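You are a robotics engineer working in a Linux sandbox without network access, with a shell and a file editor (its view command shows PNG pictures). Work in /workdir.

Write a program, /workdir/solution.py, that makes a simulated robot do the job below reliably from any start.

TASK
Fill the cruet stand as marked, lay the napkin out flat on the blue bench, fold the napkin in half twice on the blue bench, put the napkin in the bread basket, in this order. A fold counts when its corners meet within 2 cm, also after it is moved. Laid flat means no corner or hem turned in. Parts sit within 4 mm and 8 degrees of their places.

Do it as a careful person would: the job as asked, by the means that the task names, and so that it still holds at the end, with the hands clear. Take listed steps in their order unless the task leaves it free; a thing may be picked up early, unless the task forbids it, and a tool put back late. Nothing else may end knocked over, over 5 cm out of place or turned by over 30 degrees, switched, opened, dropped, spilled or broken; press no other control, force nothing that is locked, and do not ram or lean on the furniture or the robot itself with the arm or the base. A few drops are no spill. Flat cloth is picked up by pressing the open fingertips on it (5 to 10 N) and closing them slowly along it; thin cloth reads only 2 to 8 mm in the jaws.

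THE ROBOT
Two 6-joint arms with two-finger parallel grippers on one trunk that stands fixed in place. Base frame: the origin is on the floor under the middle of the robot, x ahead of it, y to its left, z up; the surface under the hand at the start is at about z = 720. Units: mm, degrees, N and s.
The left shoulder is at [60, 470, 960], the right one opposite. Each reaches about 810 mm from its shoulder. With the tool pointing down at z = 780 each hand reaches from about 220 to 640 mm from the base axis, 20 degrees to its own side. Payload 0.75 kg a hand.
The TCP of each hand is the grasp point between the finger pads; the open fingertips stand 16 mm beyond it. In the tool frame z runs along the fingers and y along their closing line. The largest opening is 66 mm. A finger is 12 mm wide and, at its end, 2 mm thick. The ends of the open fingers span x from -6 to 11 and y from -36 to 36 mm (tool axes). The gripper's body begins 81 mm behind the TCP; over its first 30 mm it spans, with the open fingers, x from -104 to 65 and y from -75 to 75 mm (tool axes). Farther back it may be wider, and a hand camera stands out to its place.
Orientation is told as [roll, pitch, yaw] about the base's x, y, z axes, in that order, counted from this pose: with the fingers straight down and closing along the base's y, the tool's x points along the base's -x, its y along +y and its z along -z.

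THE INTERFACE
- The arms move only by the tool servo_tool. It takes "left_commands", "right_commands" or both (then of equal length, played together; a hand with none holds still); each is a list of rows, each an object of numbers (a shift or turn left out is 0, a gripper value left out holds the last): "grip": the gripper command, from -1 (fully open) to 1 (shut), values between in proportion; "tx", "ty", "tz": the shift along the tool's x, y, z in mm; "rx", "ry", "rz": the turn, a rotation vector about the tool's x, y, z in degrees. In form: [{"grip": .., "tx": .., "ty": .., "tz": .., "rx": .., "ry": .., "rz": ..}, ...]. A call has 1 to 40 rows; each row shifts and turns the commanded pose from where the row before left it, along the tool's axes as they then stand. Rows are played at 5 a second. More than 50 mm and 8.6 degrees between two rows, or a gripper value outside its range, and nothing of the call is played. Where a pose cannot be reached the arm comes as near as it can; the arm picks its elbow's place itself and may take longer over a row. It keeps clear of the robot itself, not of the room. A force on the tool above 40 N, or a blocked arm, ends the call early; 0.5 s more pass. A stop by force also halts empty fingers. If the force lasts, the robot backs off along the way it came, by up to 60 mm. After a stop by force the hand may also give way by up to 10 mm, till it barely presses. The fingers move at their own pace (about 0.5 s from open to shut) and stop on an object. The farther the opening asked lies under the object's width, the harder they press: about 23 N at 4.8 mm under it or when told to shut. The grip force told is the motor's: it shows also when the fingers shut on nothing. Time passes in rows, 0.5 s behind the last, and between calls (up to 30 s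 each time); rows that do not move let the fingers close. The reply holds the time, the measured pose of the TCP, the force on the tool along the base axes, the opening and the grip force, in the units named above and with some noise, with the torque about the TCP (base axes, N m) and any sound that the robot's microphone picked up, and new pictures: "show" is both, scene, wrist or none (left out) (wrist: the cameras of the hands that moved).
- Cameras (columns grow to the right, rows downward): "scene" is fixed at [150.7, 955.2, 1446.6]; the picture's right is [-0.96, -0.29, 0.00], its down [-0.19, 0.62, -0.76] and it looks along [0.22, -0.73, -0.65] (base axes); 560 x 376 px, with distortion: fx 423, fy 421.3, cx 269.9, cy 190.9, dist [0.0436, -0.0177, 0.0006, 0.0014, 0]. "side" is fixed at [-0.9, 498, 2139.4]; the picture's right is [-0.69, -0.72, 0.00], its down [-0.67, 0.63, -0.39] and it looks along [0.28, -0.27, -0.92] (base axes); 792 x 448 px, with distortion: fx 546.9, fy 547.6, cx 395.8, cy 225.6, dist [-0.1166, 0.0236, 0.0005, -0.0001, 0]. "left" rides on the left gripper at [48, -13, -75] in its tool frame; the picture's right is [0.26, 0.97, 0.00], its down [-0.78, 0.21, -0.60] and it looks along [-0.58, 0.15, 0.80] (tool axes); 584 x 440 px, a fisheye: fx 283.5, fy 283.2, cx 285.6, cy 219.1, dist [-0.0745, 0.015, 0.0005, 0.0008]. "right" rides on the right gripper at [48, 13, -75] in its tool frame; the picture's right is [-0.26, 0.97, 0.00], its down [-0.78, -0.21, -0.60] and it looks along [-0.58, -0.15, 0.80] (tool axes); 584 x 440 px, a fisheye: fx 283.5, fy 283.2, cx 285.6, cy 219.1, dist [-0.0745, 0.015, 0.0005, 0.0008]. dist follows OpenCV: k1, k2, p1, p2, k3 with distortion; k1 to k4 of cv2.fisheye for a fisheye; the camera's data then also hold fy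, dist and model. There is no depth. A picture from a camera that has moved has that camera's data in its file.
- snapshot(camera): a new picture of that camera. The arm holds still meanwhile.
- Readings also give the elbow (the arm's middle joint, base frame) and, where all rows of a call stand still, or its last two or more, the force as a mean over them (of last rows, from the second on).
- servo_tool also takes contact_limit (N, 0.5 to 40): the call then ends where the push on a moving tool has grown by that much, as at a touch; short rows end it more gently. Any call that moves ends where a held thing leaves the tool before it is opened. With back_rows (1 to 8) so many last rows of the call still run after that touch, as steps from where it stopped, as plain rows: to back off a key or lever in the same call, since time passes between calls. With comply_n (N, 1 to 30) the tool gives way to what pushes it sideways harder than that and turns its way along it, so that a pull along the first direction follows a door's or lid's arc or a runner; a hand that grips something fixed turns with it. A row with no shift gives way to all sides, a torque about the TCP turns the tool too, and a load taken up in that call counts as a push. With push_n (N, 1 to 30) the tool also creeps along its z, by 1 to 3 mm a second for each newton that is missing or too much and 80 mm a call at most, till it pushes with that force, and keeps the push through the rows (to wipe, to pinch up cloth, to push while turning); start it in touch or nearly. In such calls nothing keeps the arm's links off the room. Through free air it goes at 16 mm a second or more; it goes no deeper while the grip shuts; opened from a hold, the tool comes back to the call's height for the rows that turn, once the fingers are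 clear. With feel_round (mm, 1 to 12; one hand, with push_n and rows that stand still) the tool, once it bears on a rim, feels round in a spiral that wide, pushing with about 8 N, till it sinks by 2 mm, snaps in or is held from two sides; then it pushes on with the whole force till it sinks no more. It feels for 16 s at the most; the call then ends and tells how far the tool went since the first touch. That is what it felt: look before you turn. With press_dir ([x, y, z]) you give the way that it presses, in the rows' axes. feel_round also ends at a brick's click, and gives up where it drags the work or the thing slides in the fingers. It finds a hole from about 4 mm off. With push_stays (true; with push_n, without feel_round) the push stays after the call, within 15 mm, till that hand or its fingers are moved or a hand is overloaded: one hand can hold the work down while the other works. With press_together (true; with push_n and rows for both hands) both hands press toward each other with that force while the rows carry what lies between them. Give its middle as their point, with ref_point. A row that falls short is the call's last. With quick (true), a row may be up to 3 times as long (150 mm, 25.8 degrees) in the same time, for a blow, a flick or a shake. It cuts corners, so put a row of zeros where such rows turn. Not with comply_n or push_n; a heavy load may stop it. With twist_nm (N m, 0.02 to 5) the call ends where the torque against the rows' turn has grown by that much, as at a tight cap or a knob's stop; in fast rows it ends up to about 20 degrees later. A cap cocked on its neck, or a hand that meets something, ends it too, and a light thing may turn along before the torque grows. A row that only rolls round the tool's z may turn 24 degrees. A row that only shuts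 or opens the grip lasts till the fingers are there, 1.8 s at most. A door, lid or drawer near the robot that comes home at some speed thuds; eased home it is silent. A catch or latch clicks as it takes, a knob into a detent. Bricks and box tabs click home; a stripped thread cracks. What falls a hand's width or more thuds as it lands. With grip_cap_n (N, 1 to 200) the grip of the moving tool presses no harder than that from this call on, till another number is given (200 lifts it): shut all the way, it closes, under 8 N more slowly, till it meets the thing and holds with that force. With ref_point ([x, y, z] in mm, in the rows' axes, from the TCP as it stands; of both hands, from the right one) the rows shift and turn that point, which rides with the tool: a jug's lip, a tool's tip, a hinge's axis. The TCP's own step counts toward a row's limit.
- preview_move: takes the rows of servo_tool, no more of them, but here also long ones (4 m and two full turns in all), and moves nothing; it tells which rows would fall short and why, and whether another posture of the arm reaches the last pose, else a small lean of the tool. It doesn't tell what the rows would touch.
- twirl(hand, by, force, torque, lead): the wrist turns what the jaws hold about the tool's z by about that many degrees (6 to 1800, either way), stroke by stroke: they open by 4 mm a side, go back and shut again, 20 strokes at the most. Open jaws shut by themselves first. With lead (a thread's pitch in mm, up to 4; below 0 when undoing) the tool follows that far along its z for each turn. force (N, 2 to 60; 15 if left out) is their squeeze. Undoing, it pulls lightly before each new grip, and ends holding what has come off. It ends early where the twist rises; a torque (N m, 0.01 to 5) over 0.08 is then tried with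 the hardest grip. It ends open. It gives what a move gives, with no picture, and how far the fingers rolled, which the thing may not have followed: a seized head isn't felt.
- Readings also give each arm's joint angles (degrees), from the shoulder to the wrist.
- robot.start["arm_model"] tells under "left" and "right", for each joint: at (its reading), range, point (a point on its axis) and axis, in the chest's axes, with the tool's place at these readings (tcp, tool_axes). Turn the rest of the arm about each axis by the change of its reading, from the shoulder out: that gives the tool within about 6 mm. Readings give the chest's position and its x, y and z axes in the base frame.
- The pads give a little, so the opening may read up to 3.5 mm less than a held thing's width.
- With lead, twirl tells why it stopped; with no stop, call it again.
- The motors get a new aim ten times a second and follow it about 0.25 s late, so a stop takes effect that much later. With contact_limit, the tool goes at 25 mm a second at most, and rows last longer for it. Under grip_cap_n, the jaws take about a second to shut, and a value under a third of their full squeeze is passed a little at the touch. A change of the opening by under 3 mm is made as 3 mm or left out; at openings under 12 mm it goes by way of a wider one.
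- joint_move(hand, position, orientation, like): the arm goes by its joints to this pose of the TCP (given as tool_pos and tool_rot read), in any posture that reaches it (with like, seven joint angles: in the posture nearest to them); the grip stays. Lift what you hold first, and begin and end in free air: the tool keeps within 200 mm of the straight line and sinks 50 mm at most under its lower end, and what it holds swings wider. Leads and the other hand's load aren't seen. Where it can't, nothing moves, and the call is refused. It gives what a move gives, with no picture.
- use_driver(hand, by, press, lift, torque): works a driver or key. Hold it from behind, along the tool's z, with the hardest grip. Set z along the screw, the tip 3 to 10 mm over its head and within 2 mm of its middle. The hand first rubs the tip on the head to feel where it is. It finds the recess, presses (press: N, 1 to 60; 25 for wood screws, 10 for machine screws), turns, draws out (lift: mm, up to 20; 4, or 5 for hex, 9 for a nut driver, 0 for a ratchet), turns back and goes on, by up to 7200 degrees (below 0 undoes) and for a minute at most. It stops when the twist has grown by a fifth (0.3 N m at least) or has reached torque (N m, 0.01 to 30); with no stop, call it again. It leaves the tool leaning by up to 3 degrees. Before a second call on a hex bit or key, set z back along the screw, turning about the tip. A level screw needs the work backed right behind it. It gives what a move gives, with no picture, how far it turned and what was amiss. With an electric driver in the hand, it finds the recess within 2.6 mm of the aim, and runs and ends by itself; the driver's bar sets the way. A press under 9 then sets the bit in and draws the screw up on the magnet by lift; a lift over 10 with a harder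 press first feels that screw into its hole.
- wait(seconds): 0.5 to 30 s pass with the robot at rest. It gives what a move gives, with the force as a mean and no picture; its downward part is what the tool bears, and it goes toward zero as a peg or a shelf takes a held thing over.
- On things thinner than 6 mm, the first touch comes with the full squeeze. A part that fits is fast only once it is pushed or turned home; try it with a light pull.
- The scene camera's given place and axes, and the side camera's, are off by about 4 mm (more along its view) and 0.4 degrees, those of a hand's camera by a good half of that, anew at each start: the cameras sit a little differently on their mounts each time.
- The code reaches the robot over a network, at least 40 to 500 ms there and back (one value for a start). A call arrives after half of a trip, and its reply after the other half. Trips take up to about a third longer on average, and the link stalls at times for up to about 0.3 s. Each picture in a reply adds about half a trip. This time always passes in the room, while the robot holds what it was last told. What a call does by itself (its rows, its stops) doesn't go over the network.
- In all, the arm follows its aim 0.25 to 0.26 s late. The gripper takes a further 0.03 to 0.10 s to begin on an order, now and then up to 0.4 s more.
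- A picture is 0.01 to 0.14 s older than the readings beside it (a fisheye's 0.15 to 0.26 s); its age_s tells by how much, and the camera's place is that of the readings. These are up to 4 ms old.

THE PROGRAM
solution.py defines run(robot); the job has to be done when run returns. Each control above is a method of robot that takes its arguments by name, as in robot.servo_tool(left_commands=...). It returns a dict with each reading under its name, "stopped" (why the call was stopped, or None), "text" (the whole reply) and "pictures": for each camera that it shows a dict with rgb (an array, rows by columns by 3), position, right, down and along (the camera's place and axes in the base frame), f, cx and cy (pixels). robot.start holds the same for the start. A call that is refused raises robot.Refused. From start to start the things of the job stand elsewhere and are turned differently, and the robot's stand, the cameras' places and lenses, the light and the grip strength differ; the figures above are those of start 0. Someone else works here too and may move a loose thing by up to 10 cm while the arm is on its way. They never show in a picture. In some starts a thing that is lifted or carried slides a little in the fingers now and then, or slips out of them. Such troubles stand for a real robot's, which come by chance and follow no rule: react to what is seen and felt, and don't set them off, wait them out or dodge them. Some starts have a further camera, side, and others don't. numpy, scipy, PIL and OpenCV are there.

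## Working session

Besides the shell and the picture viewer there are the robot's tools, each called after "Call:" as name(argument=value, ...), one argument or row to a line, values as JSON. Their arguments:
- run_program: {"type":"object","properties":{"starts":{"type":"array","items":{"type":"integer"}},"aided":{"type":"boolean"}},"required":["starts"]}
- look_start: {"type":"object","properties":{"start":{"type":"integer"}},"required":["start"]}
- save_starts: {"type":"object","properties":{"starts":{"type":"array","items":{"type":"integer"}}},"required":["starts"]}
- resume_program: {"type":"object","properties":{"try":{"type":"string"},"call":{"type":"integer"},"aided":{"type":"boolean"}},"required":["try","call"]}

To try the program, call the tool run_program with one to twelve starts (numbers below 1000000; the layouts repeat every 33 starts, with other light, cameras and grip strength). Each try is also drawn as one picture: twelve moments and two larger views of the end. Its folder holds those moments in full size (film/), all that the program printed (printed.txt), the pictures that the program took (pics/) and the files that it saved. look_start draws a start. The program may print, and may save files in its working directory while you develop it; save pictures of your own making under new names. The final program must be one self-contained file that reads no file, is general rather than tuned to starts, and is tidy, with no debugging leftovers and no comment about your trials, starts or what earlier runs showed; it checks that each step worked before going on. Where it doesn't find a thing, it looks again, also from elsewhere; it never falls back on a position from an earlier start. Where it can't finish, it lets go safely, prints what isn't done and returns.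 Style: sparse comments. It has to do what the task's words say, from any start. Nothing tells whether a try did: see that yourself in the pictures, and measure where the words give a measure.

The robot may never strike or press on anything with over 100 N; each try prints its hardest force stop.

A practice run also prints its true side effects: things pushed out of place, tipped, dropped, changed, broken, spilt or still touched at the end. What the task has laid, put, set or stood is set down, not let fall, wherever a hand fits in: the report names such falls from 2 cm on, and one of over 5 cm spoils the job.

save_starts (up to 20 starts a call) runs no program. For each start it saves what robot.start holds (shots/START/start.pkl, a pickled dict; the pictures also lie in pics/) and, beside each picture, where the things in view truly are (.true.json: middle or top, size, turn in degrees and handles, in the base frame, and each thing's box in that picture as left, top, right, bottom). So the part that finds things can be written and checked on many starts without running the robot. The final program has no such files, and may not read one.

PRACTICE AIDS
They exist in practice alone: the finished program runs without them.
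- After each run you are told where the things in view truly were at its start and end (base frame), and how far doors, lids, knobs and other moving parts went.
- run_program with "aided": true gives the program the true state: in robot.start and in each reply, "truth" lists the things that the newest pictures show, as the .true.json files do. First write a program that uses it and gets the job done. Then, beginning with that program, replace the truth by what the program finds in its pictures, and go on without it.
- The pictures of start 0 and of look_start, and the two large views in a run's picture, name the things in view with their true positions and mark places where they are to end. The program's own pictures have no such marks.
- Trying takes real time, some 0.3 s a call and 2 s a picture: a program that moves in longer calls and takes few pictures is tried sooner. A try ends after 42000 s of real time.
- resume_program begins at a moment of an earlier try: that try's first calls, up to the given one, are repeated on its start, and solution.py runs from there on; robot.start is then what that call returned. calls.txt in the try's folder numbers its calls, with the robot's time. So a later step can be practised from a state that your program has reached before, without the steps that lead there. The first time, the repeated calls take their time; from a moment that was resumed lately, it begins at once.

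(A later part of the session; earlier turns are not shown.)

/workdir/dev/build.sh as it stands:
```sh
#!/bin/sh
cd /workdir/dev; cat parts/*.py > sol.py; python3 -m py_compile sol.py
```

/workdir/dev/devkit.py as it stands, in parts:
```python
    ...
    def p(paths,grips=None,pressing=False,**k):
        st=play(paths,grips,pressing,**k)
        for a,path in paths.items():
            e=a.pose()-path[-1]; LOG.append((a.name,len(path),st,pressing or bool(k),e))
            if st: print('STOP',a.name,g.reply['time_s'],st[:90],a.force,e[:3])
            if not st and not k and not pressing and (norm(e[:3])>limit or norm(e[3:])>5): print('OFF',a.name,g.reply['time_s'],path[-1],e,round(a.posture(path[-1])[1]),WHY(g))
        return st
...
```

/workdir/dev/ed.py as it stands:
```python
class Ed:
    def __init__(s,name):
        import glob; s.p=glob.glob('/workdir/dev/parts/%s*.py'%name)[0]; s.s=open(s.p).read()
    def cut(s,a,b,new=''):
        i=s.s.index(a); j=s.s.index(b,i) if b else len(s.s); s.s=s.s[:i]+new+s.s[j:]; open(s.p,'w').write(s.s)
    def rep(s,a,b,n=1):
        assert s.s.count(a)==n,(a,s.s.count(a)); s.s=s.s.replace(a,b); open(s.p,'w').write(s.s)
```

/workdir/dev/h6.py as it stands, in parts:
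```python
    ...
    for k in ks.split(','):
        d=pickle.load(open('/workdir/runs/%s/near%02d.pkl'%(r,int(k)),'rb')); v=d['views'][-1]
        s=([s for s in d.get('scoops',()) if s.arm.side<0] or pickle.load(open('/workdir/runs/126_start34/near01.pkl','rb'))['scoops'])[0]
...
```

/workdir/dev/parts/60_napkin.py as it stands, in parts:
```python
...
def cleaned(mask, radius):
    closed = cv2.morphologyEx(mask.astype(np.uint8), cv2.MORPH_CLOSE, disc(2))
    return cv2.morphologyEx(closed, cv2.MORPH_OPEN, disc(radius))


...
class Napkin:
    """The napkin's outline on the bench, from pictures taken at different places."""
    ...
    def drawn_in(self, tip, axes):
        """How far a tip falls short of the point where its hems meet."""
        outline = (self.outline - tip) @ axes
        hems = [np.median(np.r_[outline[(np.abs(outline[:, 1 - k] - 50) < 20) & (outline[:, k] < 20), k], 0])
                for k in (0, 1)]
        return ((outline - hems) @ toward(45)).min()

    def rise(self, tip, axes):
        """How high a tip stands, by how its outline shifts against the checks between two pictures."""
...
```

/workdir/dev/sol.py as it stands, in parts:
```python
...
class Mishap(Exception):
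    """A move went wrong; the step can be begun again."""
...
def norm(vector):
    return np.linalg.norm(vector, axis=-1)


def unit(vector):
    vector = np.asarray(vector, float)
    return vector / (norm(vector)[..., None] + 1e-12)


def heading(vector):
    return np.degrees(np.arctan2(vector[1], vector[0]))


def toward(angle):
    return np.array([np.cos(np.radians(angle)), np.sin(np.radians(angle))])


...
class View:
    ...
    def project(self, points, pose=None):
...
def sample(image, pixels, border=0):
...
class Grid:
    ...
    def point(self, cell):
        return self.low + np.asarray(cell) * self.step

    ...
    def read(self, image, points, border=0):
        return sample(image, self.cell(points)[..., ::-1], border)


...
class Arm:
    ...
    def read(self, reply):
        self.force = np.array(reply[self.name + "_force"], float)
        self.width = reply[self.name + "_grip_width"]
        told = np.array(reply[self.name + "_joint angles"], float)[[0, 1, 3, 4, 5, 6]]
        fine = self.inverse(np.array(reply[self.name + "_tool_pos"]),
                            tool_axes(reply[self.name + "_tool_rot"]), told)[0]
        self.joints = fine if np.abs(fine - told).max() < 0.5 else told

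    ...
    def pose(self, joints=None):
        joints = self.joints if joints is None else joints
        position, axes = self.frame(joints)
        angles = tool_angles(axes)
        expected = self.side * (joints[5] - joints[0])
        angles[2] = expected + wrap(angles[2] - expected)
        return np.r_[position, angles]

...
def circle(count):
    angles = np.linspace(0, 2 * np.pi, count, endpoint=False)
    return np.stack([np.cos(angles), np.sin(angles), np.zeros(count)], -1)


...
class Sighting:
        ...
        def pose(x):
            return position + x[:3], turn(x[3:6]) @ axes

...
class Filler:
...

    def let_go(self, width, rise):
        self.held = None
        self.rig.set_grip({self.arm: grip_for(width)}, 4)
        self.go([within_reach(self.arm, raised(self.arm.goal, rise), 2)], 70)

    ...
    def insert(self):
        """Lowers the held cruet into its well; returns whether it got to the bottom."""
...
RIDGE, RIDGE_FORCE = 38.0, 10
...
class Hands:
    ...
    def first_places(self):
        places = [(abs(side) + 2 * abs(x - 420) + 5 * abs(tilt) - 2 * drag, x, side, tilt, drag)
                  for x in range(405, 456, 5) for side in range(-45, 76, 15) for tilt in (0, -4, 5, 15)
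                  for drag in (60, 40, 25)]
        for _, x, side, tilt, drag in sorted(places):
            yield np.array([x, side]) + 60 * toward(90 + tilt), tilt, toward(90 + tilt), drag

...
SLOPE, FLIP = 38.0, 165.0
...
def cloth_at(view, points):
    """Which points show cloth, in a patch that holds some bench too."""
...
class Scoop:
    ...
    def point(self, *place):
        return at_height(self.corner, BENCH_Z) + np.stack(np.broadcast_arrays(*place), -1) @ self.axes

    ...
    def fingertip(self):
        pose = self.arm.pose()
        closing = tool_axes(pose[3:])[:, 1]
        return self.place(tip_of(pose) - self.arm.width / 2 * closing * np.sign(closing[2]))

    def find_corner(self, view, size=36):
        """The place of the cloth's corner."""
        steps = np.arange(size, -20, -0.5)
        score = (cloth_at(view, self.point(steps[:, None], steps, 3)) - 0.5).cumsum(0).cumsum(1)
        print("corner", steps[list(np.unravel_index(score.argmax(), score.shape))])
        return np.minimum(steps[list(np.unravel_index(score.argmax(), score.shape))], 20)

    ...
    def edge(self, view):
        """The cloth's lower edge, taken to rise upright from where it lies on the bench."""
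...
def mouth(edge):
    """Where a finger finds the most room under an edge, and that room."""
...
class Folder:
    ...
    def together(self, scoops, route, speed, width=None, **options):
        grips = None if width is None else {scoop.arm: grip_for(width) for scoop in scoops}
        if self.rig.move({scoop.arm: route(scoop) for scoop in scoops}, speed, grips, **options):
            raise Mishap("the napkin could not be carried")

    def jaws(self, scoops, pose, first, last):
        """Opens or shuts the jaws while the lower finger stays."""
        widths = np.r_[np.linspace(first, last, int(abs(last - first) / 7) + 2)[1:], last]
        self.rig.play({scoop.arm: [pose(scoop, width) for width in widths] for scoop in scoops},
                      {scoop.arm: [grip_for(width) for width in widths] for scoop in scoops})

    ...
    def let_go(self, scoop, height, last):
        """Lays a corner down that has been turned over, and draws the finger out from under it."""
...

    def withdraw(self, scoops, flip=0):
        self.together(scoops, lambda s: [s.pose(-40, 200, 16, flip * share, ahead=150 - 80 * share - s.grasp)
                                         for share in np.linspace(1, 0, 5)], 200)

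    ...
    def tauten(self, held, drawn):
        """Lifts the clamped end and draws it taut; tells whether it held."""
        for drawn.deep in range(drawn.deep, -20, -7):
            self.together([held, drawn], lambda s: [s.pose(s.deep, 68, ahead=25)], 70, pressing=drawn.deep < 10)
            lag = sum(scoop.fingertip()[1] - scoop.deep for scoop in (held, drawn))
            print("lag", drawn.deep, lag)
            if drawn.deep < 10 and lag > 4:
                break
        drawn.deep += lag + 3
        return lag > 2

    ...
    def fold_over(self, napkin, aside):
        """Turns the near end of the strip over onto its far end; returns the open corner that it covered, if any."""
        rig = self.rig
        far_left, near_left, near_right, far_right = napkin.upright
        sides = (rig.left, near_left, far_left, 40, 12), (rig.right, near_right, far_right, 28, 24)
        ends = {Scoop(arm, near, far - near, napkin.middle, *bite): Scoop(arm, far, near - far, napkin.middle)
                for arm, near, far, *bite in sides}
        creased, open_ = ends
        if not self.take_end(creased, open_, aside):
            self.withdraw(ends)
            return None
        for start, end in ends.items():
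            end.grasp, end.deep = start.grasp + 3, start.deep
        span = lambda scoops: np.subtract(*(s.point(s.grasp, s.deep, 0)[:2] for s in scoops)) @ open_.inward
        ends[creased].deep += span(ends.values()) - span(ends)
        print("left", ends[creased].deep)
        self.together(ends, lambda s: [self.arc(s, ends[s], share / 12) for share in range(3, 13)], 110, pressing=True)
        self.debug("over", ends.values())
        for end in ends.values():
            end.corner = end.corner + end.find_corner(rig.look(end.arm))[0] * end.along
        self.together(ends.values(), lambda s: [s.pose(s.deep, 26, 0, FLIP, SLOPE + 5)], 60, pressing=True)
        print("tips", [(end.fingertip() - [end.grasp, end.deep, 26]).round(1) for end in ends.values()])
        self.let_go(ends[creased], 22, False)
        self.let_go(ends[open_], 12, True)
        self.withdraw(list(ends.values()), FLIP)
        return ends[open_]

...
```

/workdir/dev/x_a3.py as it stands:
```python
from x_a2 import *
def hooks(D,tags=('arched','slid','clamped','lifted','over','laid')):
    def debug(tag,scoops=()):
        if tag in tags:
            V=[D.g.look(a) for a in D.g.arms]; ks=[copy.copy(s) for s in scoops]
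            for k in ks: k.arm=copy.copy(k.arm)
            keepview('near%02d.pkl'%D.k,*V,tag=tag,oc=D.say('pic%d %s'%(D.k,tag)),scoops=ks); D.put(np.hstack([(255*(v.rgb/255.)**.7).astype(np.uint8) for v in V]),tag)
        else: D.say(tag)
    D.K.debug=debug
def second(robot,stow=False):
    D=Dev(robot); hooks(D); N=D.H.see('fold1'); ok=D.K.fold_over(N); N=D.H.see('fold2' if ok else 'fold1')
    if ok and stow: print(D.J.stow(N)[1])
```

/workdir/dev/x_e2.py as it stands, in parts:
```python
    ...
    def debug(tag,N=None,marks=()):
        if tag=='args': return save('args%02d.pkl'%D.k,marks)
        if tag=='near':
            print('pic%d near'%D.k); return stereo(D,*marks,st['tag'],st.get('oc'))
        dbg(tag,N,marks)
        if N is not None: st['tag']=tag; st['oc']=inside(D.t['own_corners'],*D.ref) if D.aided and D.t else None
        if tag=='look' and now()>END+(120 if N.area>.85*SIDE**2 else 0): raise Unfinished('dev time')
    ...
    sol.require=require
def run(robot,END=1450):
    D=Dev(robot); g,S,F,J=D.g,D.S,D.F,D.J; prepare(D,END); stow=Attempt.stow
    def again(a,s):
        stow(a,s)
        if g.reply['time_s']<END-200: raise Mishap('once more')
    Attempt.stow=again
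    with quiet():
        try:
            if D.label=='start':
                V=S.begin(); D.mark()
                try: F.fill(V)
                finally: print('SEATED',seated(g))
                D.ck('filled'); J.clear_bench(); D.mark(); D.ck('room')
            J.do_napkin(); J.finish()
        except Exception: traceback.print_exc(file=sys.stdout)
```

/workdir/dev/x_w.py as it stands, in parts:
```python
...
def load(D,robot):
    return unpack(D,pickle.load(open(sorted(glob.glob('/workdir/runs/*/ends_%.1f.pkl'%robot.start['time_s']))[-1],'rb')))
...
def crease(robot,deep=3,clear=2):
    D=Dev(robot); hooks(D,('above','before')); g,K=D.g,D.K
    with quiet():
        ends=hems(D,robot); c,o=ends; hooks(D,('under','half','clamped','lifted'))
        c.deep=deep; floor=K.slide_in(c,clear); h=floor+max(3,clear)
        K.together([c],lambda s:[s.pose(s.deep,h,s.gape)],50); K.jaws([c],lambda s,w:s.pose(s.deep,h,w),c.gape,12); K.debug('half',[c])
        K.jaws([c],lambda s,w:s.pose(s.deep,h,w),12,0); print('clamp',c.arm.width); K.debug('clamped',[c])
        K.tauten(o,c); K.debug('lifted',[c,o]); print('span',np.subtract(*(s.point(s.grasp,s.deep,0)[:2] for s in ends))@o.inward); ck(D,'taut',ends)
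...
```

```bash
cd /workdir/dev; sed -n 1,279p parts/60_napkin.py | grep -n "def " ; grep -n "def curl" -A32 parts/60_napkin.py; sed -n 20,75p parts/60_napkin.py; cat x_k.py | head -30
```

```text
10:def hues(rgb):
16:def spread_out(values, known, sigma):
23:def cleaned(mask, radius):
28:def cloth_in(view, grid, room, z):
53:    def __init__(self, napkin, index):
64:    def match(self, napkin, inward):
84:    def __init__(self, views, room, z=BENCH_Z + 3):
102:    def corners(self):
109:    def frame(self):
127:    def upright(self):
132:    def sides(self):
135:    def stripe_way(self, about):
150:    def shear(self):
156:    def tips(self):
169:    def tip_gaps(self):
173:    def dents(self):
178:    def tucks(self, least, most):
182:    def is_open(self):
187:    def is_flat(self):
191:    def drawn_in(self, tip, axes):
198:    def rise(self, tip, axes):
211:    def curl(self, tip, inward):
215:    def end_widths(self):
222:    def is_strip(self):
228:    def is_square(self):
232:    def weave(self):
241:    def layers(self, corner, axes, signs, size=36):
262:    def stripes(self, point, way):
270:    def midline(self, insets, most):
211:    def curl(self, tip, inward):
212-        axes = toward(heading(inward) + np.array([-45, 45]))
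213-        return max(self.drawn_in(tip, axes), 1.6 * self.rise(tip, axes))
214-
215-    def end_widths(self):
216-        """How wide a strip that runs away from the robot is near its two ends."""
217-        _, _, near, far = self.upright
218-        along, across = (self.inner - near) @ unit(far - near), (self.outline - near) @ toward(heading(far - near) + 90)
219-        places = (self.outline - near) @ unit(far - near)
220-        return np.array([np.ptp(across[np.abs(places - end) < 40]) for end in (along.min(), along.max())])
221-
222-    def is_strip(self):
223-        """Whether it lies folded once, lengthwise away from the robot, with no layer standing out."""
224-        left, _, right, _ = norm(np.roll(self.upright, -1, 0) - self.upright)
225-        return (self.area > 0.45 * SIDE ** 2 and min(left, right) > SIDE - 18 and self.end_widths().max() < 175
226-                and self.tip_gaps.max() < 18 and max(self.dents) < 14)
227-
228-    def is_square(self):
229-        return (self.area > 0.215 * SIDE ** 2 and self.sides.max() < 186 and self.tip_gaps.max() < 20
230-                and max(self.dents) < 16)
231-
232-    def weave(self):
233-        """Of a flat napkin: whether the stripe just beyond its middle, and that just left of it, is red (1) or white."""
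234-        far_left, near_left, near_right, far_right = self.upright
235-        shares = np.linspace(0.05, 0.95, 120)
236-        right, left = (near + shares[:, None, None] * (far - near)
237-                       for near, far in ((near_right, far_right), (near_left, far_left)))
238-        red = self.grid.read(self.red, right + shares[:, None] * (left - right))
239-        return np.sign(np.array([red.mean(1), red.mean(0)]) @ np.sin(2 * np.pi * (shares - 0.5) * SIDE / CHECK))
240-
241-    def layers(self, corner, axes, signs, size=36):
242-        """A stack's outer corner, and how far along two axes the checks put its top layer's corner inside that."""
243-        local = (self.grid.points[self.mask > 0] - corner) @ axes.T
    return (blur(values * known) + 1e-3 * np.median(values[known > 0])) / (blur(known) + 1e-3)


def cleaned(mask, radius):
    closed = cv2.morphologyEx(mask.astype(np.uint8), cv2.MORPH_CLOSE, disc(2))
    return cv2.morphologyEx(closed, cv2.MORPH_OPEN, disc(radius))


def cloth_in(view, grid, room, z):
    """For each cell: whether this picture shows cloth there, and whether it shows the cell at all."""
    points = at_height(grid.points, z)
    pixels = view.project(points)
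    rgb = sample(smooth(view, 0.5), pixels)
    hidden = room.hidden(view, 4)
    paint_hull(hidden, view, on_stand(room.stand, box_surface((-85, 85), (-70, 70), (-26, 0), 200)))
    shown = (sample(hidden, pixels, 1) == 0) & (room.before_ledge(points) > 6) & (points[..., 0] > room.front + 3)
    red, warm, yellow = hues(rgb)
    checks = shown & (red > 0.24) & (yellow < 0.4 * red) & (rgb[..., 0] > 45)
    checks = cv2.morphologyEx(checks.astype(np.uint8), cv2.MORPH_OPEN, disc(2 / grid.step))
    if checks.sum() * grid.step ** 2 < 200:
        return np.zeros(grid.shape, bool), shown, red
    distance = ndimage.distance_transform_edt(checks == 0) * grid.step
    near = shown & (distance < 18) & (warm > -0.08)
    whites = near & (red < np.percentile(red[near], 25))
    white, tint = np.median(warm[whites]), np.median(yellow[whites])
    bench = spread_out(warm, shown & (distance > 30) & (warm < white - 0.03), 12 / grid.step)
    cloth = shown & (distance < 45) & (warm > (white + bench) / 2) & (yellow < tint + 0.06 + 0.3 * np.maximum(red, 0))
    return cloth, shown, red


class Corner:
    """A tip of the outline; trueness tells how well it and its checks match a flat corner of the napkin."""

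    def __init__(self, napkin, index):
        outline = napkin.outline
        self.tip = outline[index]
        near = napkin.inner[norm(napkin.inner - self.tip) < 55]
        self.inward = heading(near.mean(0) - self.tip)
        self.opening = len(near) * 9 / (np.pi * 55 ** 2) * 360
        fits = [self.match(napkin, self.inward + turned) for turned in range(-16, 17, 4)]
        self.trueness, point, inward = max(fits, key=lambda fit: fit[0])
        if self.trueness > 0.55:
            self.tip, self.inward = point, inward

    def match(self, napkin, inward):
        axes = np.array([toward(inward - 45), toward(inward + 45)])
        steps = np.arange(-27, 80, 2.0)
        points = self.tip + np.stack(np.meshgrid(steps, steps, indexing="ij"), -1) @ axes
        cloth, red = (napkin.grid.read(image, points) for image in (napkin.mask.astype(np.float32), napkin.red))
        u, v = np.meshgrid(*[np.arange(-15, 64, 2.0)] * 2, indexing="ij")
        inside = ((u > 0) & (v > 0)).astype(np.float32)
        total = lambda image, weight: cv2.matchTemplate(image, weight.astype(np.float32), cv2.TM_CCORR)
        wrong = (inside.sum() - total(cloth, inside) + total(cloth, 1 - inside)) / inside.sum()
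        spread = np.sqrt(np.maximum(total(red ** 2, inside) - total(red, inside) ** 2 / inside.sum(), 1e-3))
        checks = sum(np.abs(total(red, unit((inside * np.sin(2 * np.pi * (w - SIDE / 2) / CHECK)).ravel()).reshape(u.shape)))
                     for w in (u, v)) / spread / np.sqrt(2)
from devkit import *
def stereo(D,views,p,tag,oc=None,h=65):
    grid=Grid(p-h,p+h,0.5); ims=[]
    for v in views:
        im=np.ascontiguousarray((255*(orth(v,grid,721)[0]/255.)**.7).astype(np.uint8)[::-1,::-1])
        for q in (() if oc is None else oc):
            c=(np.array(grid.shape)-1-grid.cell(v.on_plane(v.project(q),721)))[::-1]
            cv2.circle(im,tuple(np.clip(c,-99,999).round().astype(int).tolist()),2,(0,255,0),-1)
        ims.append(im)
    keepview('near%02d.pkl'%D.k,*views,p=p,oc=oc,tag=tag,room=D.room); D.put(np.hstack(ims),tag)
def relax(H,tip,inward,D=52,gather=10,first=22,last=7,force=6):
    options=[e for arm in H.rig.arms for e in H.holds(arm,tip+(D+first)/2*inward,heading(inward),D,(0,),3)]
    hold=min(options,key=lambda e:e[0])[1]; arm=hold.arm; pose=hold.pose(hold.point)
    H.approach({arm:pose},D-first); H.rig.settle([arm],1.5,3)
    H.work_jaws(H.touch_down({arm:pose},force),{arm:inward},D-last); w=arm.width
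    print('  outer finger',(tip_of(arm.pose())[:2]-tip)@inward-w/2,w)
    H.work_jaws({arm:arm.goal},{arm:inward},D-last-gather); print('  gathered',w-arm.width)
    H.lift_off([arm]); return arm
def go(robot):
    D=Dev(robot); g,S,H=D.g,D.S,D.H
    N=H.see(); fl,nl,nr,fr=N.upright; oc=D.say('')
    for a,b in ((nl,nr),(fl,fr)):
        P={g.left:a+20*unit(N.middle-a),g.right:b+20*unit(N.middle-b)}
        for arm,V in H.peer(P).items(): stereo(D,V,P[arm],'flat',oc)
    D.say('peered'); S.park(g.right); D.ck('peered')
    for c in (nl,fl):
        inward=unit(N.middle-c); k=np.argmin(norm(oc[:,:2]-c)); tip=oc[k,:2]-inward*(oc[k,2]-721)**2/60; print('tip',tip,c)
        for gather in (6,12,18):
            relax(H,tip,inward,52,gather); oc=D.say('g%d'%gather)
            stereo(D,H.peer({g.left:c+20*inward})[g.left],c+20*inward,'g%d'%gather,oc)
```

```bash
cd /workdir/dev; cat > k32.py <<'EOF'
from devkit import *
ims=[]
for a in sys.argv[1:]:
    r,k=a.split(':'); p=pickle.load(open('/workdir/runs/%s/near%02d.pkl'%(r,int(k)),'rb')); s=p['scoops'][0]; v=p['views'][1]
    pts=s.point(np.arange(-20,100.0)[:,None],np.arange(-15,24,0.5),1); c=cloth_at(v,pts); rgb=sample(v.rgb,v.project(pts)); m=rgb.copy(); m[c]=m[c]//2+[0,127,0]
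    f=lambda x: cv2.resize(np.ascontiguousarray(x.transpose(1,0,2)[::-1]),(480,234),interpolation=cv2.INTER_NEAREST)
    im=v.rgb.copy()
    for q in v.project(np.r_[pts[0],pts[-1],pts[:,0],pts[:,-1]]): cv2.circle(im,tuple(map(int,q)),0,(0,255,0))
    ims.append(np.vstack([cv2.resize(np.ascontiguousarray(np.rot90(im[20:280,155:415])),(480,480)),f(rgb),f(m)])); print(a,c.any(1).sum())
    try: e=s.edge(v); print(e[0],mouth(e))
    except Mishap as e: print(e)
cv2.imwrite('o.png',np.hstack(ims)[...,::-1])
EOF
python3 k32.py 137_start53:14 137_start58:18 137_start58:19
```

```text
137_start53:14 45
the napkin's hem was not found
137_start58:18 58
[23.4 -2.   0. ] (np.float64(64.37569276249141), np.float64(-2.4002728024123847))
137_start58:19 44
the napkin's hem was not found
```

View /workdir/dev/o.png

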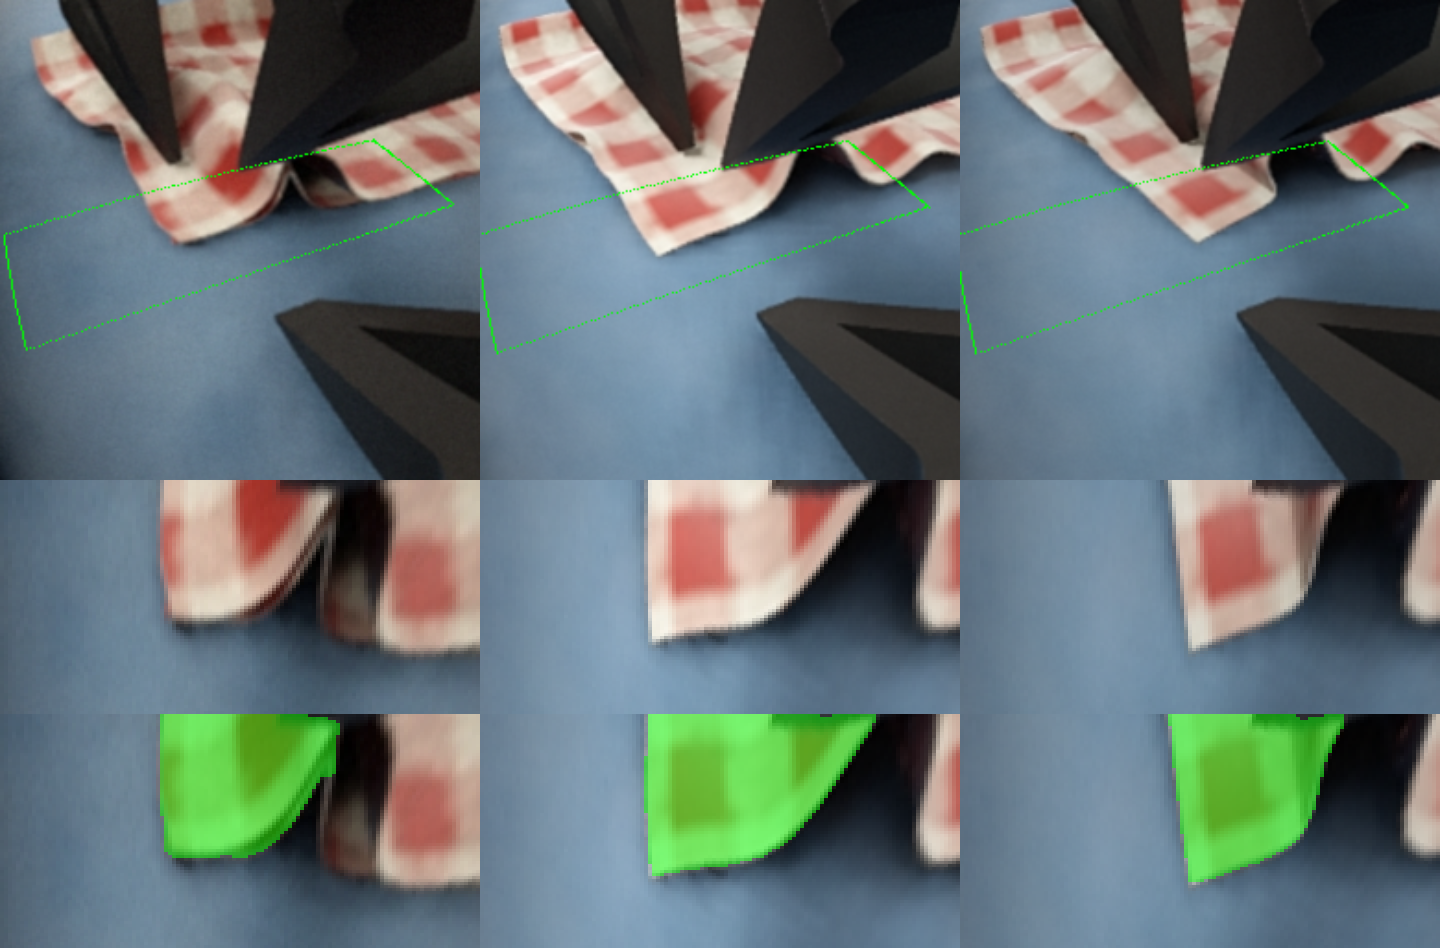

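```bash
cd /workdir/dev; python3 - <<'EOF'
from ed import Ed
e=Ed('75')
e.rep('''    if not count:
        raise Mishap("the napkin's hem was not found")
    return patches == 1 + np.argmax(ndimage.sum(red, patches, 1 + np.arange(count)))
''','''    checked = 1 + np.flatnonzero(ndimage.sum(red > 0.24, patches, 1 + np.arange(count)) > 8)
    if not len(checked):
        raise Mishap("the napkin's hem was not found")
    return np.isin(patches, checked)
''')
e.rep("np.arange(-20, 100.0)","np.arange(-20, 112.0)")
EOF
bash build.sh; cat k24.py; sed -n 10,15p parts/60_napkin.py; sed -n 191,210p parts/60_napkin.py; grep -n "def front" -A6 parts/*.py; python3 k32.py 137_start53:14 137_start58:18 137_start58:19; cp o.png o2.png; python3 - <<'EOF'
import cv2,numpy as np
ims=[cv2.imread('/workdir/runs/137_start56/top%02d.png'%k) for k in (34,39,42,47,52,45)]
cv2.imwrite('o.png',np.vstack([np.hstack(ims[:3]),np.hstack(ims[3:])]))
EOF
```

```text
from devkit import *
C=pickle.load(open('scooped.pkl','rb')); out=[]
for name,kind,s,v,oc in C:
    if kind+s.arm.name[0] not in sys.argv[1:]: continue
    steps=np.arange(45 if kind=='clamped' else 36,-20,-.5); P=s.point(steps[:,None],steps,3); rgb=(255*(sample(v.rgb,v.project(P))/255.)**.7).astype(np.uint8); m=cloth_at(v,P)
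    im=cv2.resize(rgb,(170,170)); cs=cv2.findContours(cv2.resize(m.astype(np.uint8),(170,170)),cv2.RETR_LIST,cv2.CHAIN_APPROX_NONE)[0]; cv2.drawContours(im,cs,-1,(0,255,255),1)
    f=lambda q:tuple(int(170*(steps[0]-x)/(steps[0]+20)) for x in q[1::-1])
    with quiet(): c=s.find_corner(v,steps[0])
    cv2.drawMarker(im,f(c),(255,255,0),0,10)
    for q in oc: cv2.circle(im,f(np.clip(s.place(q),-99,99)),2,(0,255,0) if q[2]<735 else (0,0,255),-1)
    cv2.putText(im,name+' '+kind[0]+s.arm.name[0],(2,12),0,.45,(0,0,0),1); out.append(im)
out+=[out[0]*0]*(-len(out)%9); png('o.png',np.vstack([np.hstack(out[k:k+9]) for k in range(0,len(out),9)]))
def hues(rgb):
    """Redness against green, and warmth against blue."""
    r, g, b = np.moveaxis(rgb, -1, 0) + 4
    return (r - g) / (r + g), (r - b) / (r + b), (g - b) / (g + b)


    def drawn_in(self, tip, axes):
        """How far a tip falls short of the point where its hems meet."""
        outline = (self.outline - tip) @ axes
        hems = [np.median(np.r_[outline[(np.abs(outline[:, 1 - k] - 50) < 20) & (outline[:, k] < 20), k], 0])
                for k in (0, 1)]
        return ((outline - hems) @ toward(45)).min()

    def rise(self, tip, axes):
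        """How high a tip stands, by how its outline shifts against the checks between two pictures."""
        local, ways = (self.grid.points - tip) @ axes, toward(np.linspace(10, 80, 5))
        inner, near = (np.abs(local - 45).max(-1) < 30) & self.masks.all(0), np.abs(local - 15).max(-1) < 45
        if inner.sum() < 900:
            return 0
        waves = [(red[inner] - red[inner].mean()) @ np.exp(2j * np.pi * local[inner] / CHECK) for red, _ in self.sights]
        first, second = ((local[near & (cleaned(mask, 1) > 0)] @ ways).min(0) for mask in self.masks)
        shifts = second - first - CHECK / (2 * np.pi) * np.angle(waves[1] / waves[0]) @ ways
        slopes = np.diff((tip - self.eyes[:, :2]) / (self.eyes[:, 2:] - BENCH_Z), axis=0)[0] @ axes @ ways
        height = shifts @ slopes / (slopes @ slopes)
        return height if height < 20 else 0  # more is glare on the bench

parts/30_room.py:108:    def front(self):
parts/30_room.py-109-        return max(self.ledge[0] - 540, DECK_EDGE)
parts/30_room.py-110-
parts/30_room.py-111-    def before_ledge(self, points):
parts/30_room.py-112-        return self.ledge[0] + self.ledge[1] * points[..., 1] - points[..., 0]
parts/30_room.py-113-
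parts/30_room.py-114-    def gap(self, points, without=()):
137_start53:14 80
[18.8 -5.5  7. ] (np.float64(49.7554478130979), np.float64(4.693494014898568))
137_start58:18 69
[23.6 -1.5 -0.5] (np.float64(64.56353922801561), np.float64(12.827597948931507))
137_start58:19 44
[38.1 -2.  -1. ] (np.float64(66.10036062339292), np.float64(10.715465784526474))
```

View /workdir/dev/o.png

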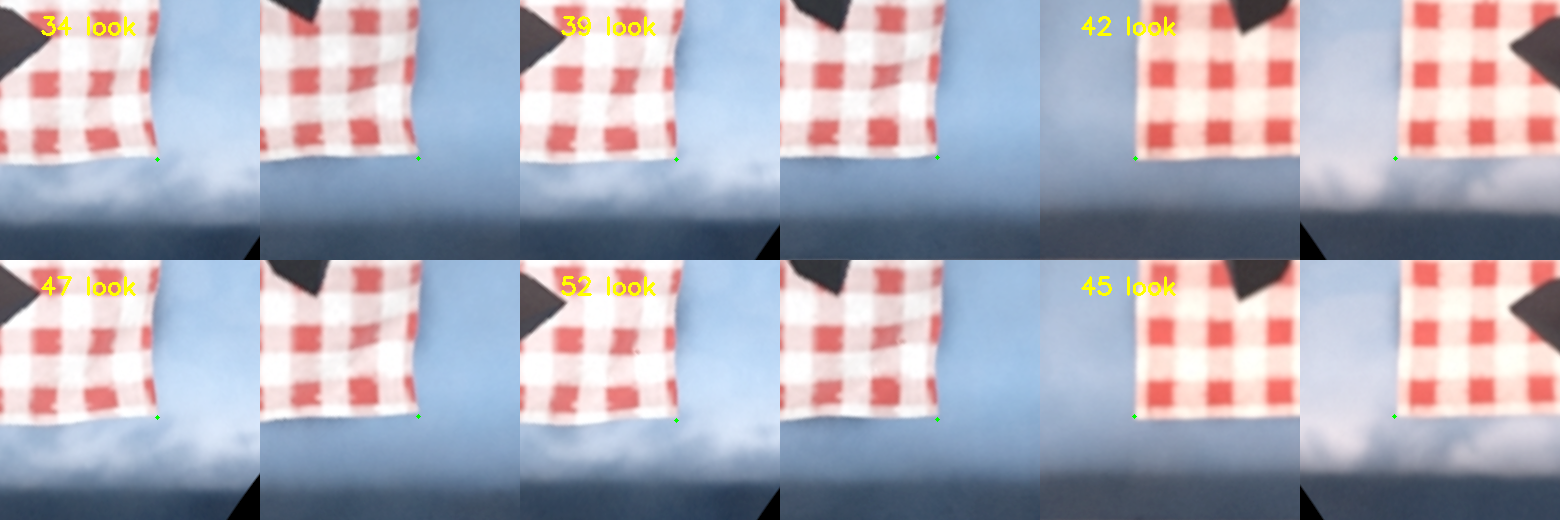

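```bash
cd /workdir/dev; sed -n 82,100p parts/60_napkin.py; cat > k33.py <<'EOF'
from devkit import *
import re
R=[]
for d in sorted(glob.glob('/workdir/runs/13[67]_*')):
    for m in re.finditer(r'pic(\d+) near\ncurl \[(.*?)\] (\S+)',open(d+'/out.txt').read()):
        p=pickle.load(open(d+'/near%02d.pkl'%int(m[1]),'rb')); tip=np.array(m[2].split(),float); inward=unit(p['p']-tip); N=Napkin(p['views'],p['room'],723); axes=toward(heading(inward)+np.array([-45,45]))
        oc=p['oc']; z=oc[np.argmin(norm(oc[:,:2]-tip)),2]-720; local=(N.grid.points-tip)@axes; near=np.abs(local-15).max(-1)<45
        a,b=[cleaned(k,1)>0 for k in N.masks]; x=((a^b)&near).sum()*N.grid.step**2; x2=(cleaned(a^b,2)*near*(norm(local)>22)).sum()*N.grid.step**2
        R.append((round(1.6*N.rise(tip,axes),1),round(N.drawn_in(tip,axes),1),round(z),x,x2,d[-11:],m[1]))
for r in sorted(R)[::-1][:45]: print(*r)
print(np.percentile([r[4] for r in R],[50,80,90,95]))
EOF
python3 k33.py; python3 k24.py firstr overr overl clampedr
```

```text
    """The napkin's outline on the bench, from pictures taken at different places."""

    def __init__(self, views, room, z=BENCH_Z + 3):
        self.grid = grid = Grid((150, -560), (780, 480), 1.0)
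        self.views = views  # dev
        masks, shown, reds = map(np.array, zip(*(cloth_in(view, grid, room, z) for view in views)))
        self.sights, self.masks, self.eyes = list(zip(reds, shown)), masks, np.array([view.position for view in views])
        mask = cleaned(masks.any(0) & (masks | ~shown).all(0), 2)
        contours = cv2.findContours(mask, cv2.RETR_EXTERNAL, cv2.CHAIN_APPROX_NONE)[0]
        self.area = max(map(cv2.contourArea, contours), default=0)
        if self.area:
            contour = max(contours, key=cv2.contourArea)
            self.mask = cv2.drawContours(np.zeros_like(mask), [contour], 0, 1, -1)
            self.outline = grid.point(contour[:, 0, ::-1])
            self.inner = grid.points[::3, ::3][self.mask[::3, ::3] > 0]
            self.middle = self.inner.mean(0)
            nearness = shown / np.array([norm(at_height(grid.points, z) - view.position) ** 6 for view in views])
            self.red = ((reds * nearness).sum(0) / (nearness.sum(0) + 1e-30)).astype(np.float32)

30.6 -0.0 1 611.0 455.0 137_start56 42
29.7 -0.4 17 2003.0 1094.0 136_start52 18
28.4 1.4 2 371.0 218.0 137_start56 47
25.8 0.6 2 447.0 261.0 137_start56 34
24.9 2.0 2 633.0 489.0 137_start56 39
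24.4 5.3 4 1036.0 554.0 136_start51 30
24.2 7.1 19 718.0 340.0 137_start55 7
21.9 1.4 2 548.0 355.0 137_start56 52
19.3 16.0 17 319.0 0.0 136_start48 17
15.2 3.3 1 740.0 569.0 137_start57 10
13.5 4.5 10 188.0 0.0 136_start52 14
12.7 3.4 12 501.0 248.0 137_start58 26
11.2 6.8 6 333.0 209.0 137_start57 5
10.5 8.1 12 251.0 0.0 137_start55 14
10.0 5.6 10 200.0 0.0 136_start47 7
9.2 4.4 12 502.0 233.0 136_start52 16
7.8 -0.6 8 414.0 190.0 137_start55 15
7.3 14.7 3 364.0 2.0 137_start56 16
7.3 5.1 8 360.0 238.0 137_start53 7
7.0 7.6 13 433.0 257.0 137_start55 5
6.4 -0.1 6 144.0 0.0 136_start47 10
6.1 7.5 1 338.0 0.0 137_start58 6
6.0 -0.1 6 117.0 0.0 136_start47 16
5.7 -1.8 4 275.0 0.0 137_start58 29
5.6 1.4 6 101.0 0.0 136_start47 22
5.6 1.1 6 260.0 101.0 137_start58 31
5.4 16.9 1 591.0 438.0 136_start51 5
5.4 -3.6 6 149.0 0.0 136_start47 29
5.2 1.4 6 308.0 179.0 137_start58 9
4.7 10.7 9 230.0 0.0 137_start55 11
3.9 8.2 15 150.0 0.0 136_start52 22
3.8 2.3 6 247.0 105.0 137_start57 13
3.8 2.0 4 126.0 0.0 137_start57 14
3.7 -0.7 3 62.0 0.0 137_start54 8
3.7 -2.9 4 151.0 0.0 137_start55 16
3.6 8.6 7 281.0 155.0 136_start51 28
3.6 5.0 7 431.0 293.0 136_start47 28
3.0 2.1 4 146.0 0.0 137_start57 9
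2.9 6.4 6 174.0 0.0 137_start56 28
2.9 5.6 7 394.0 300.0 136_start47 21
2.9 3.4 2 519.0 339.0 136_start51 12
2.8 9.0 1 535.0 343.0 136_start51 10
2.8 5.4 5 133.0 0.0 137_start56 21
2.5 -0.0 6 248.0 145.0 136_start51 35
2.3 4.3 7 329.0 190.0 136_start51 33
[ 79.5 300.  440.  557.8]Traceback (most recent call last):
  File "/workdir/dev/k24.py", line 5, in <module>
    steps=np.arange(45 if kind=='clamped' else 36,-20,-.5); P=s.point(steps[:,None],steps,3); rgb=(255*(sample(v.rgb,v.project(P))/255.)**.7).astype(np.uint8); m=cloth_at(v,P)
                                                                                                                                                                  ~~~~~~~~^^^^^
  File "/workdir/dev/sol.py", line 2663, in cloth_at
    raise Mishap("the napkin's hem was not found")
sol.Mishap: the napkin's hem was not found
```

View /workdir/dev/o.png

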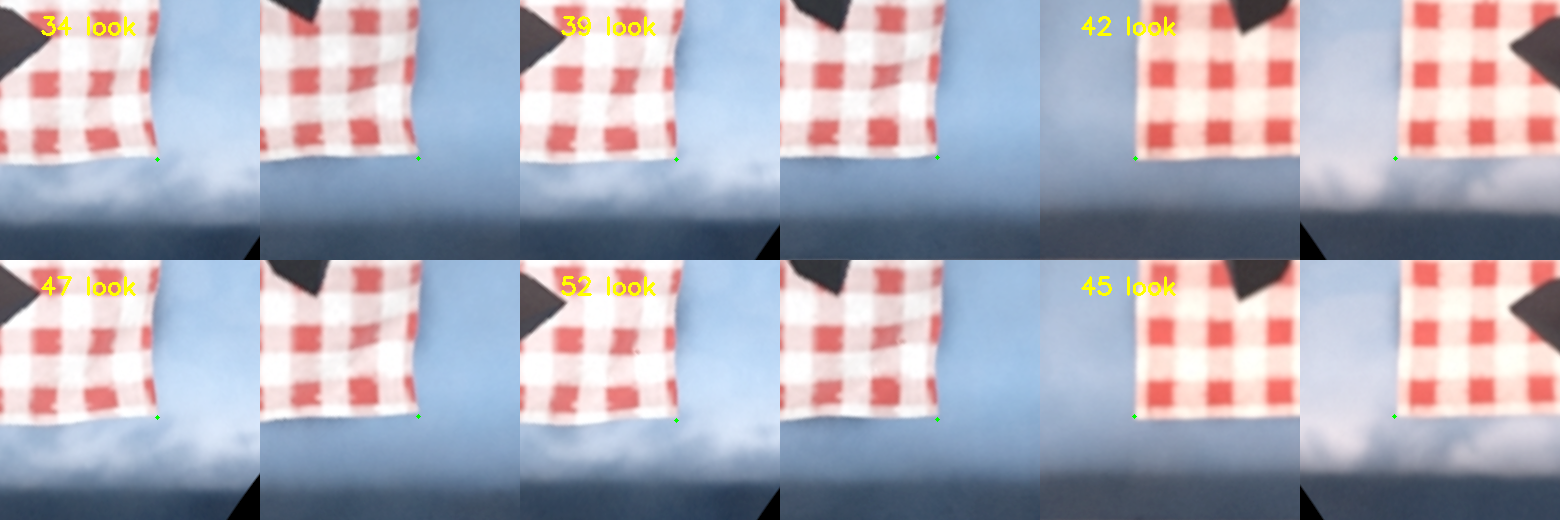

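```bash
cd /workdir/dev; python3 - <<'EOF'
from ed import Ed
e=Ed('75')
e.rep("red > 0.24, patches","red > 0.12, patches")
e=Ed('60')
e.rep('''        first, second = ((local[near & (cleaned(mask, 1) > 0)] @ ways).min(0) for mask in self.masks)
''','''        pinks = self.masks & [red > np.percentile(red[inner], (10, 50)).mean() for red, _ in self.sights]
        first, second = ((local[near & (cleaned(pink, 1) > 0)] @ ways).min(0) for pink in pinks)
''')
EOF
bash build.sh; python3 k33.py | head -34; rm o.png; python3 k24.py firstr overr overl clampedr
```

```text
26.1 7.1 19 718.0 340.0 137_start55 7
18.2 16.0 17 319.0 0.0 136_start48 17
12.2 3.4 12 501.0 248.0 137_start58 26
10.2 5.6 10 200.0 0.0 136_start47 7
9.7 8.1 12 251.0 0.0 137_start55 14
9.2 4.4 12 502.0 233.0 136_start52 16
8.6 4.5 10 188.0 0.0 136_start52 14
8.0 -0.4 17 2003.0 1094.0 136_start52 18
7.6 4.9 3 652.0 442.0 137_start56 25
7.3 -0.1 6 144.0 0.0 136_start47 10
7.2 5.6 1 921.0 767.0 137_start56 32
6.8 14.7 3 364.0 2.0 137_start56 16
6.1 7.6 13 433.0 257.0 137_start55 5
6.1 5.1 8 360.0 238.0 137_start53 7
5.6 3.2 3 293.0 72.0 137_start56 20
5.6 -3.6 6 149.0 0.0 136_start47 29
5.1 -0.1 6 117.0 0.0 136_start47 16
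5.0 -0.6 8 414.0 190.0 137_start55 15
4.9 1.1 6 260.0 101.0 137_start58 31
4.4 -0.2 1 796.0 583.0 137_start56 50
4.3 16.9 1 591.0 438.0 136_start51 5
4.3 1.4 6 101.0 0.0 136_start47 22
4.3 -1.8 4 275.0 0.0 137_start58 29
3.7 10.7 9 230.0 0.0 137_start55 11
3.7 9.0 1 535.0 343.0 136_start51 10
3.6 8.6 7 281.0 155.0 136_start51 28
3.4 8.2 15 150.0 0.0 136_start52 22
3.4 5.6 7 394.0 300.0 136_start47 21
3.3 0.6 3 74.0 0.0 136_start52 20
3.0 6.4 6 174.0 0.0 137_start56 28
3.0 5.0 7 431.0 293.0 136_start47 28
2.9 7.5 1 338.0 0.0 137_start58 6
2.9 6.0 8 441.0 343.0 136_start47 9
2.9 5.4 5 133.0 0.0 137_start56 21
```

View /workdir/dev/o.png

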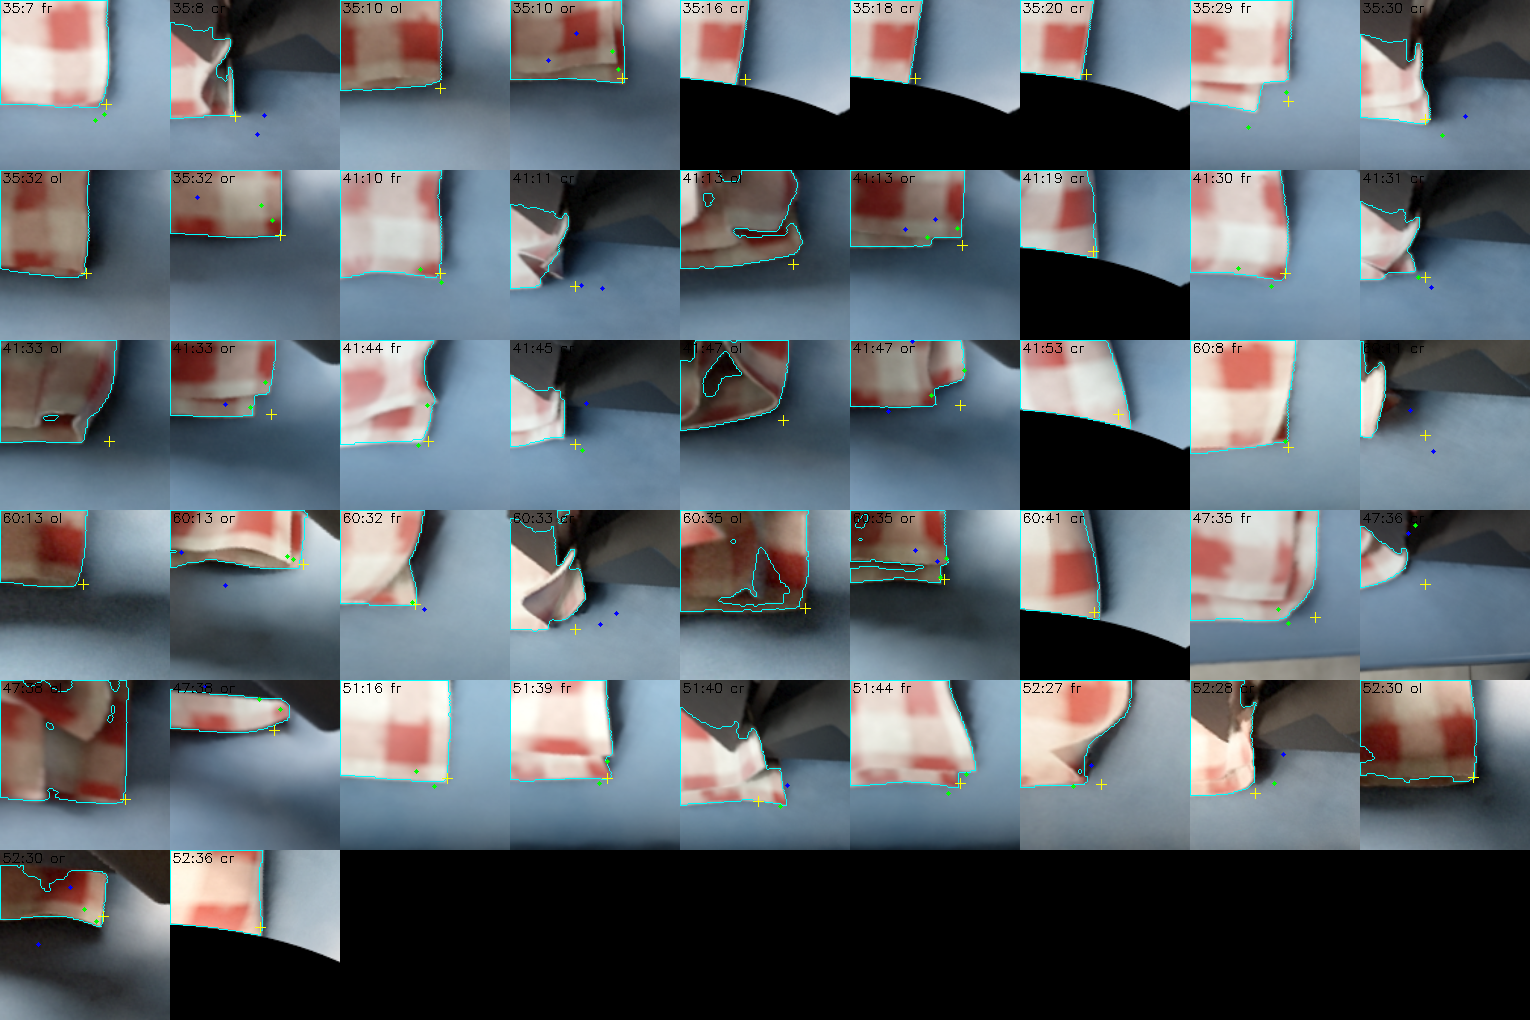

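```bash
cd /workdir/dev; python3 - <<'EOF'
from ed import Ed
e=Ed('75')
e.rep('''    checked = 1 + np.flatnonzero(ndimage.sum(red > 0.12, patches, 1 + np.arange(count)) > 8)
    if not len(checked):
        raise Mishap("the napkin's hem was not found")
    return np.isin(patches, checked)
''','''    if not count:
        raise Mishap("the napkin's hem was not found")
    checks = ndimage.sum(red > 0.12, patches, 1 + np.arange(count))
    return np.isin(patches, 1 + np.flatnonzero(checks >= min(checks.max(), 8)))
''')
e.rep("score.shape))], 20)","score.shape))], (20, 30))")
e.rep("range(drawn.deep, -20, -7)","range(drawn.deep, -40, -7)")
e.rep("near_left, far_left, 40, 12)","near_left, far_left, 40, 14)")
e.cut("    def let_go(","    def withdraw(",'''    def let_go(self, creased, open_):
        """Lowers the turned end and lets its open corner spring off the fingers while it is taut, then its crease."""
        heights = {open_: 12, creased: 22}
        over = lambda s, inside, width=0, up=0: s.pose(inside, heights[s] + up, width, FLIP, SLOPE + 5)
        self.together(heights, lambda s: [over(s, s.deep)], 60, pressing=True)
        print("tips", [(end.fingertip() - [end.grasp, end.deep, heights[end]]).round(1) for end in (creased, open_)])
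        open_.deep -= 11
        self.together([open_], lambda s: [over(s, s.deep)], 40, pressing=True)
        self.debug("laid", heights)
        for scoop, gape in ((open_, 16), (creased, 30)):
            self.jaws([scoop], lambda s, width: over(s, s.deep, width), 0, gape)
            self.together([scoop], lambda s: [over(s, -18, gape), over(s, -28, gape, 55)], 60)
            self.debug("off")

''')
e.rep('''end.grasp, end.deep = start.grasp + 3, start.deep
''','''end.grasp, end.deep = start.grasp + 3, start.deep - 3
''')
e.cut("        self.together(ends.values(), lambda s: [s.pose(s.deep, 26","        self.withdraw(list(","        self.let_go(*ends.values())\n")
e=Ed('70')
e.rep("abs(x - 420)","abs(x - 425)")
EOF
bash build.sh; grep -n "def let_go" -A22 sol.py | tail -9; grep -n "self.debug(\"over\"" -A8 sol.py; cp -r parts parts_147; sed -i 's/END=1450/END=1300/' x_e2.py; cat > ../solution.py <<'EOF'
import sys; sys.path.insert(0,'/workdir/dev')
from x_e2 import run
EOF
```

```text
2826-    def withdraw(self, scoops, flip=0):
2827-        self.together(scoops, lambda s: [s.pose(-40, 200, 16, flip * share, ahead=150 - 80 * share - s.grasp)
2828-                                         for share in np.linspace(1, 0, 5)], 200)
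2829-
2830-    def has_all(self, scoop):
2831-        """Whether no cloth is left lying under a lifted corner."""
2832-        view, points = self.rig.look(scoop.arm), scoop.point(np.arange(0, 21, 2)[:, None], np.arange(4, 25, 2), 2)
2833-        under = np.mean(hues(sample(smooth(view, 1), view.project(points)))[1] > 0)
2834-        print("under", under)
2892:        self.debug("over", ends.values())
2893-        for end in ends.values():
2894-            end.corner = end.corner + end.find_corner(rig.look(end.arm))[0] * end.along
2895-        self.let_go(*ends.values())
2896-        self.withdraw(list(ends.values()), FLIP)
2897-        return ends[open_]
2898-
2899-    def turn_stack(self, napkin):
2900-        """Slides the stack under the open fingertips till its crease, which lies near, faces the basket."""
```

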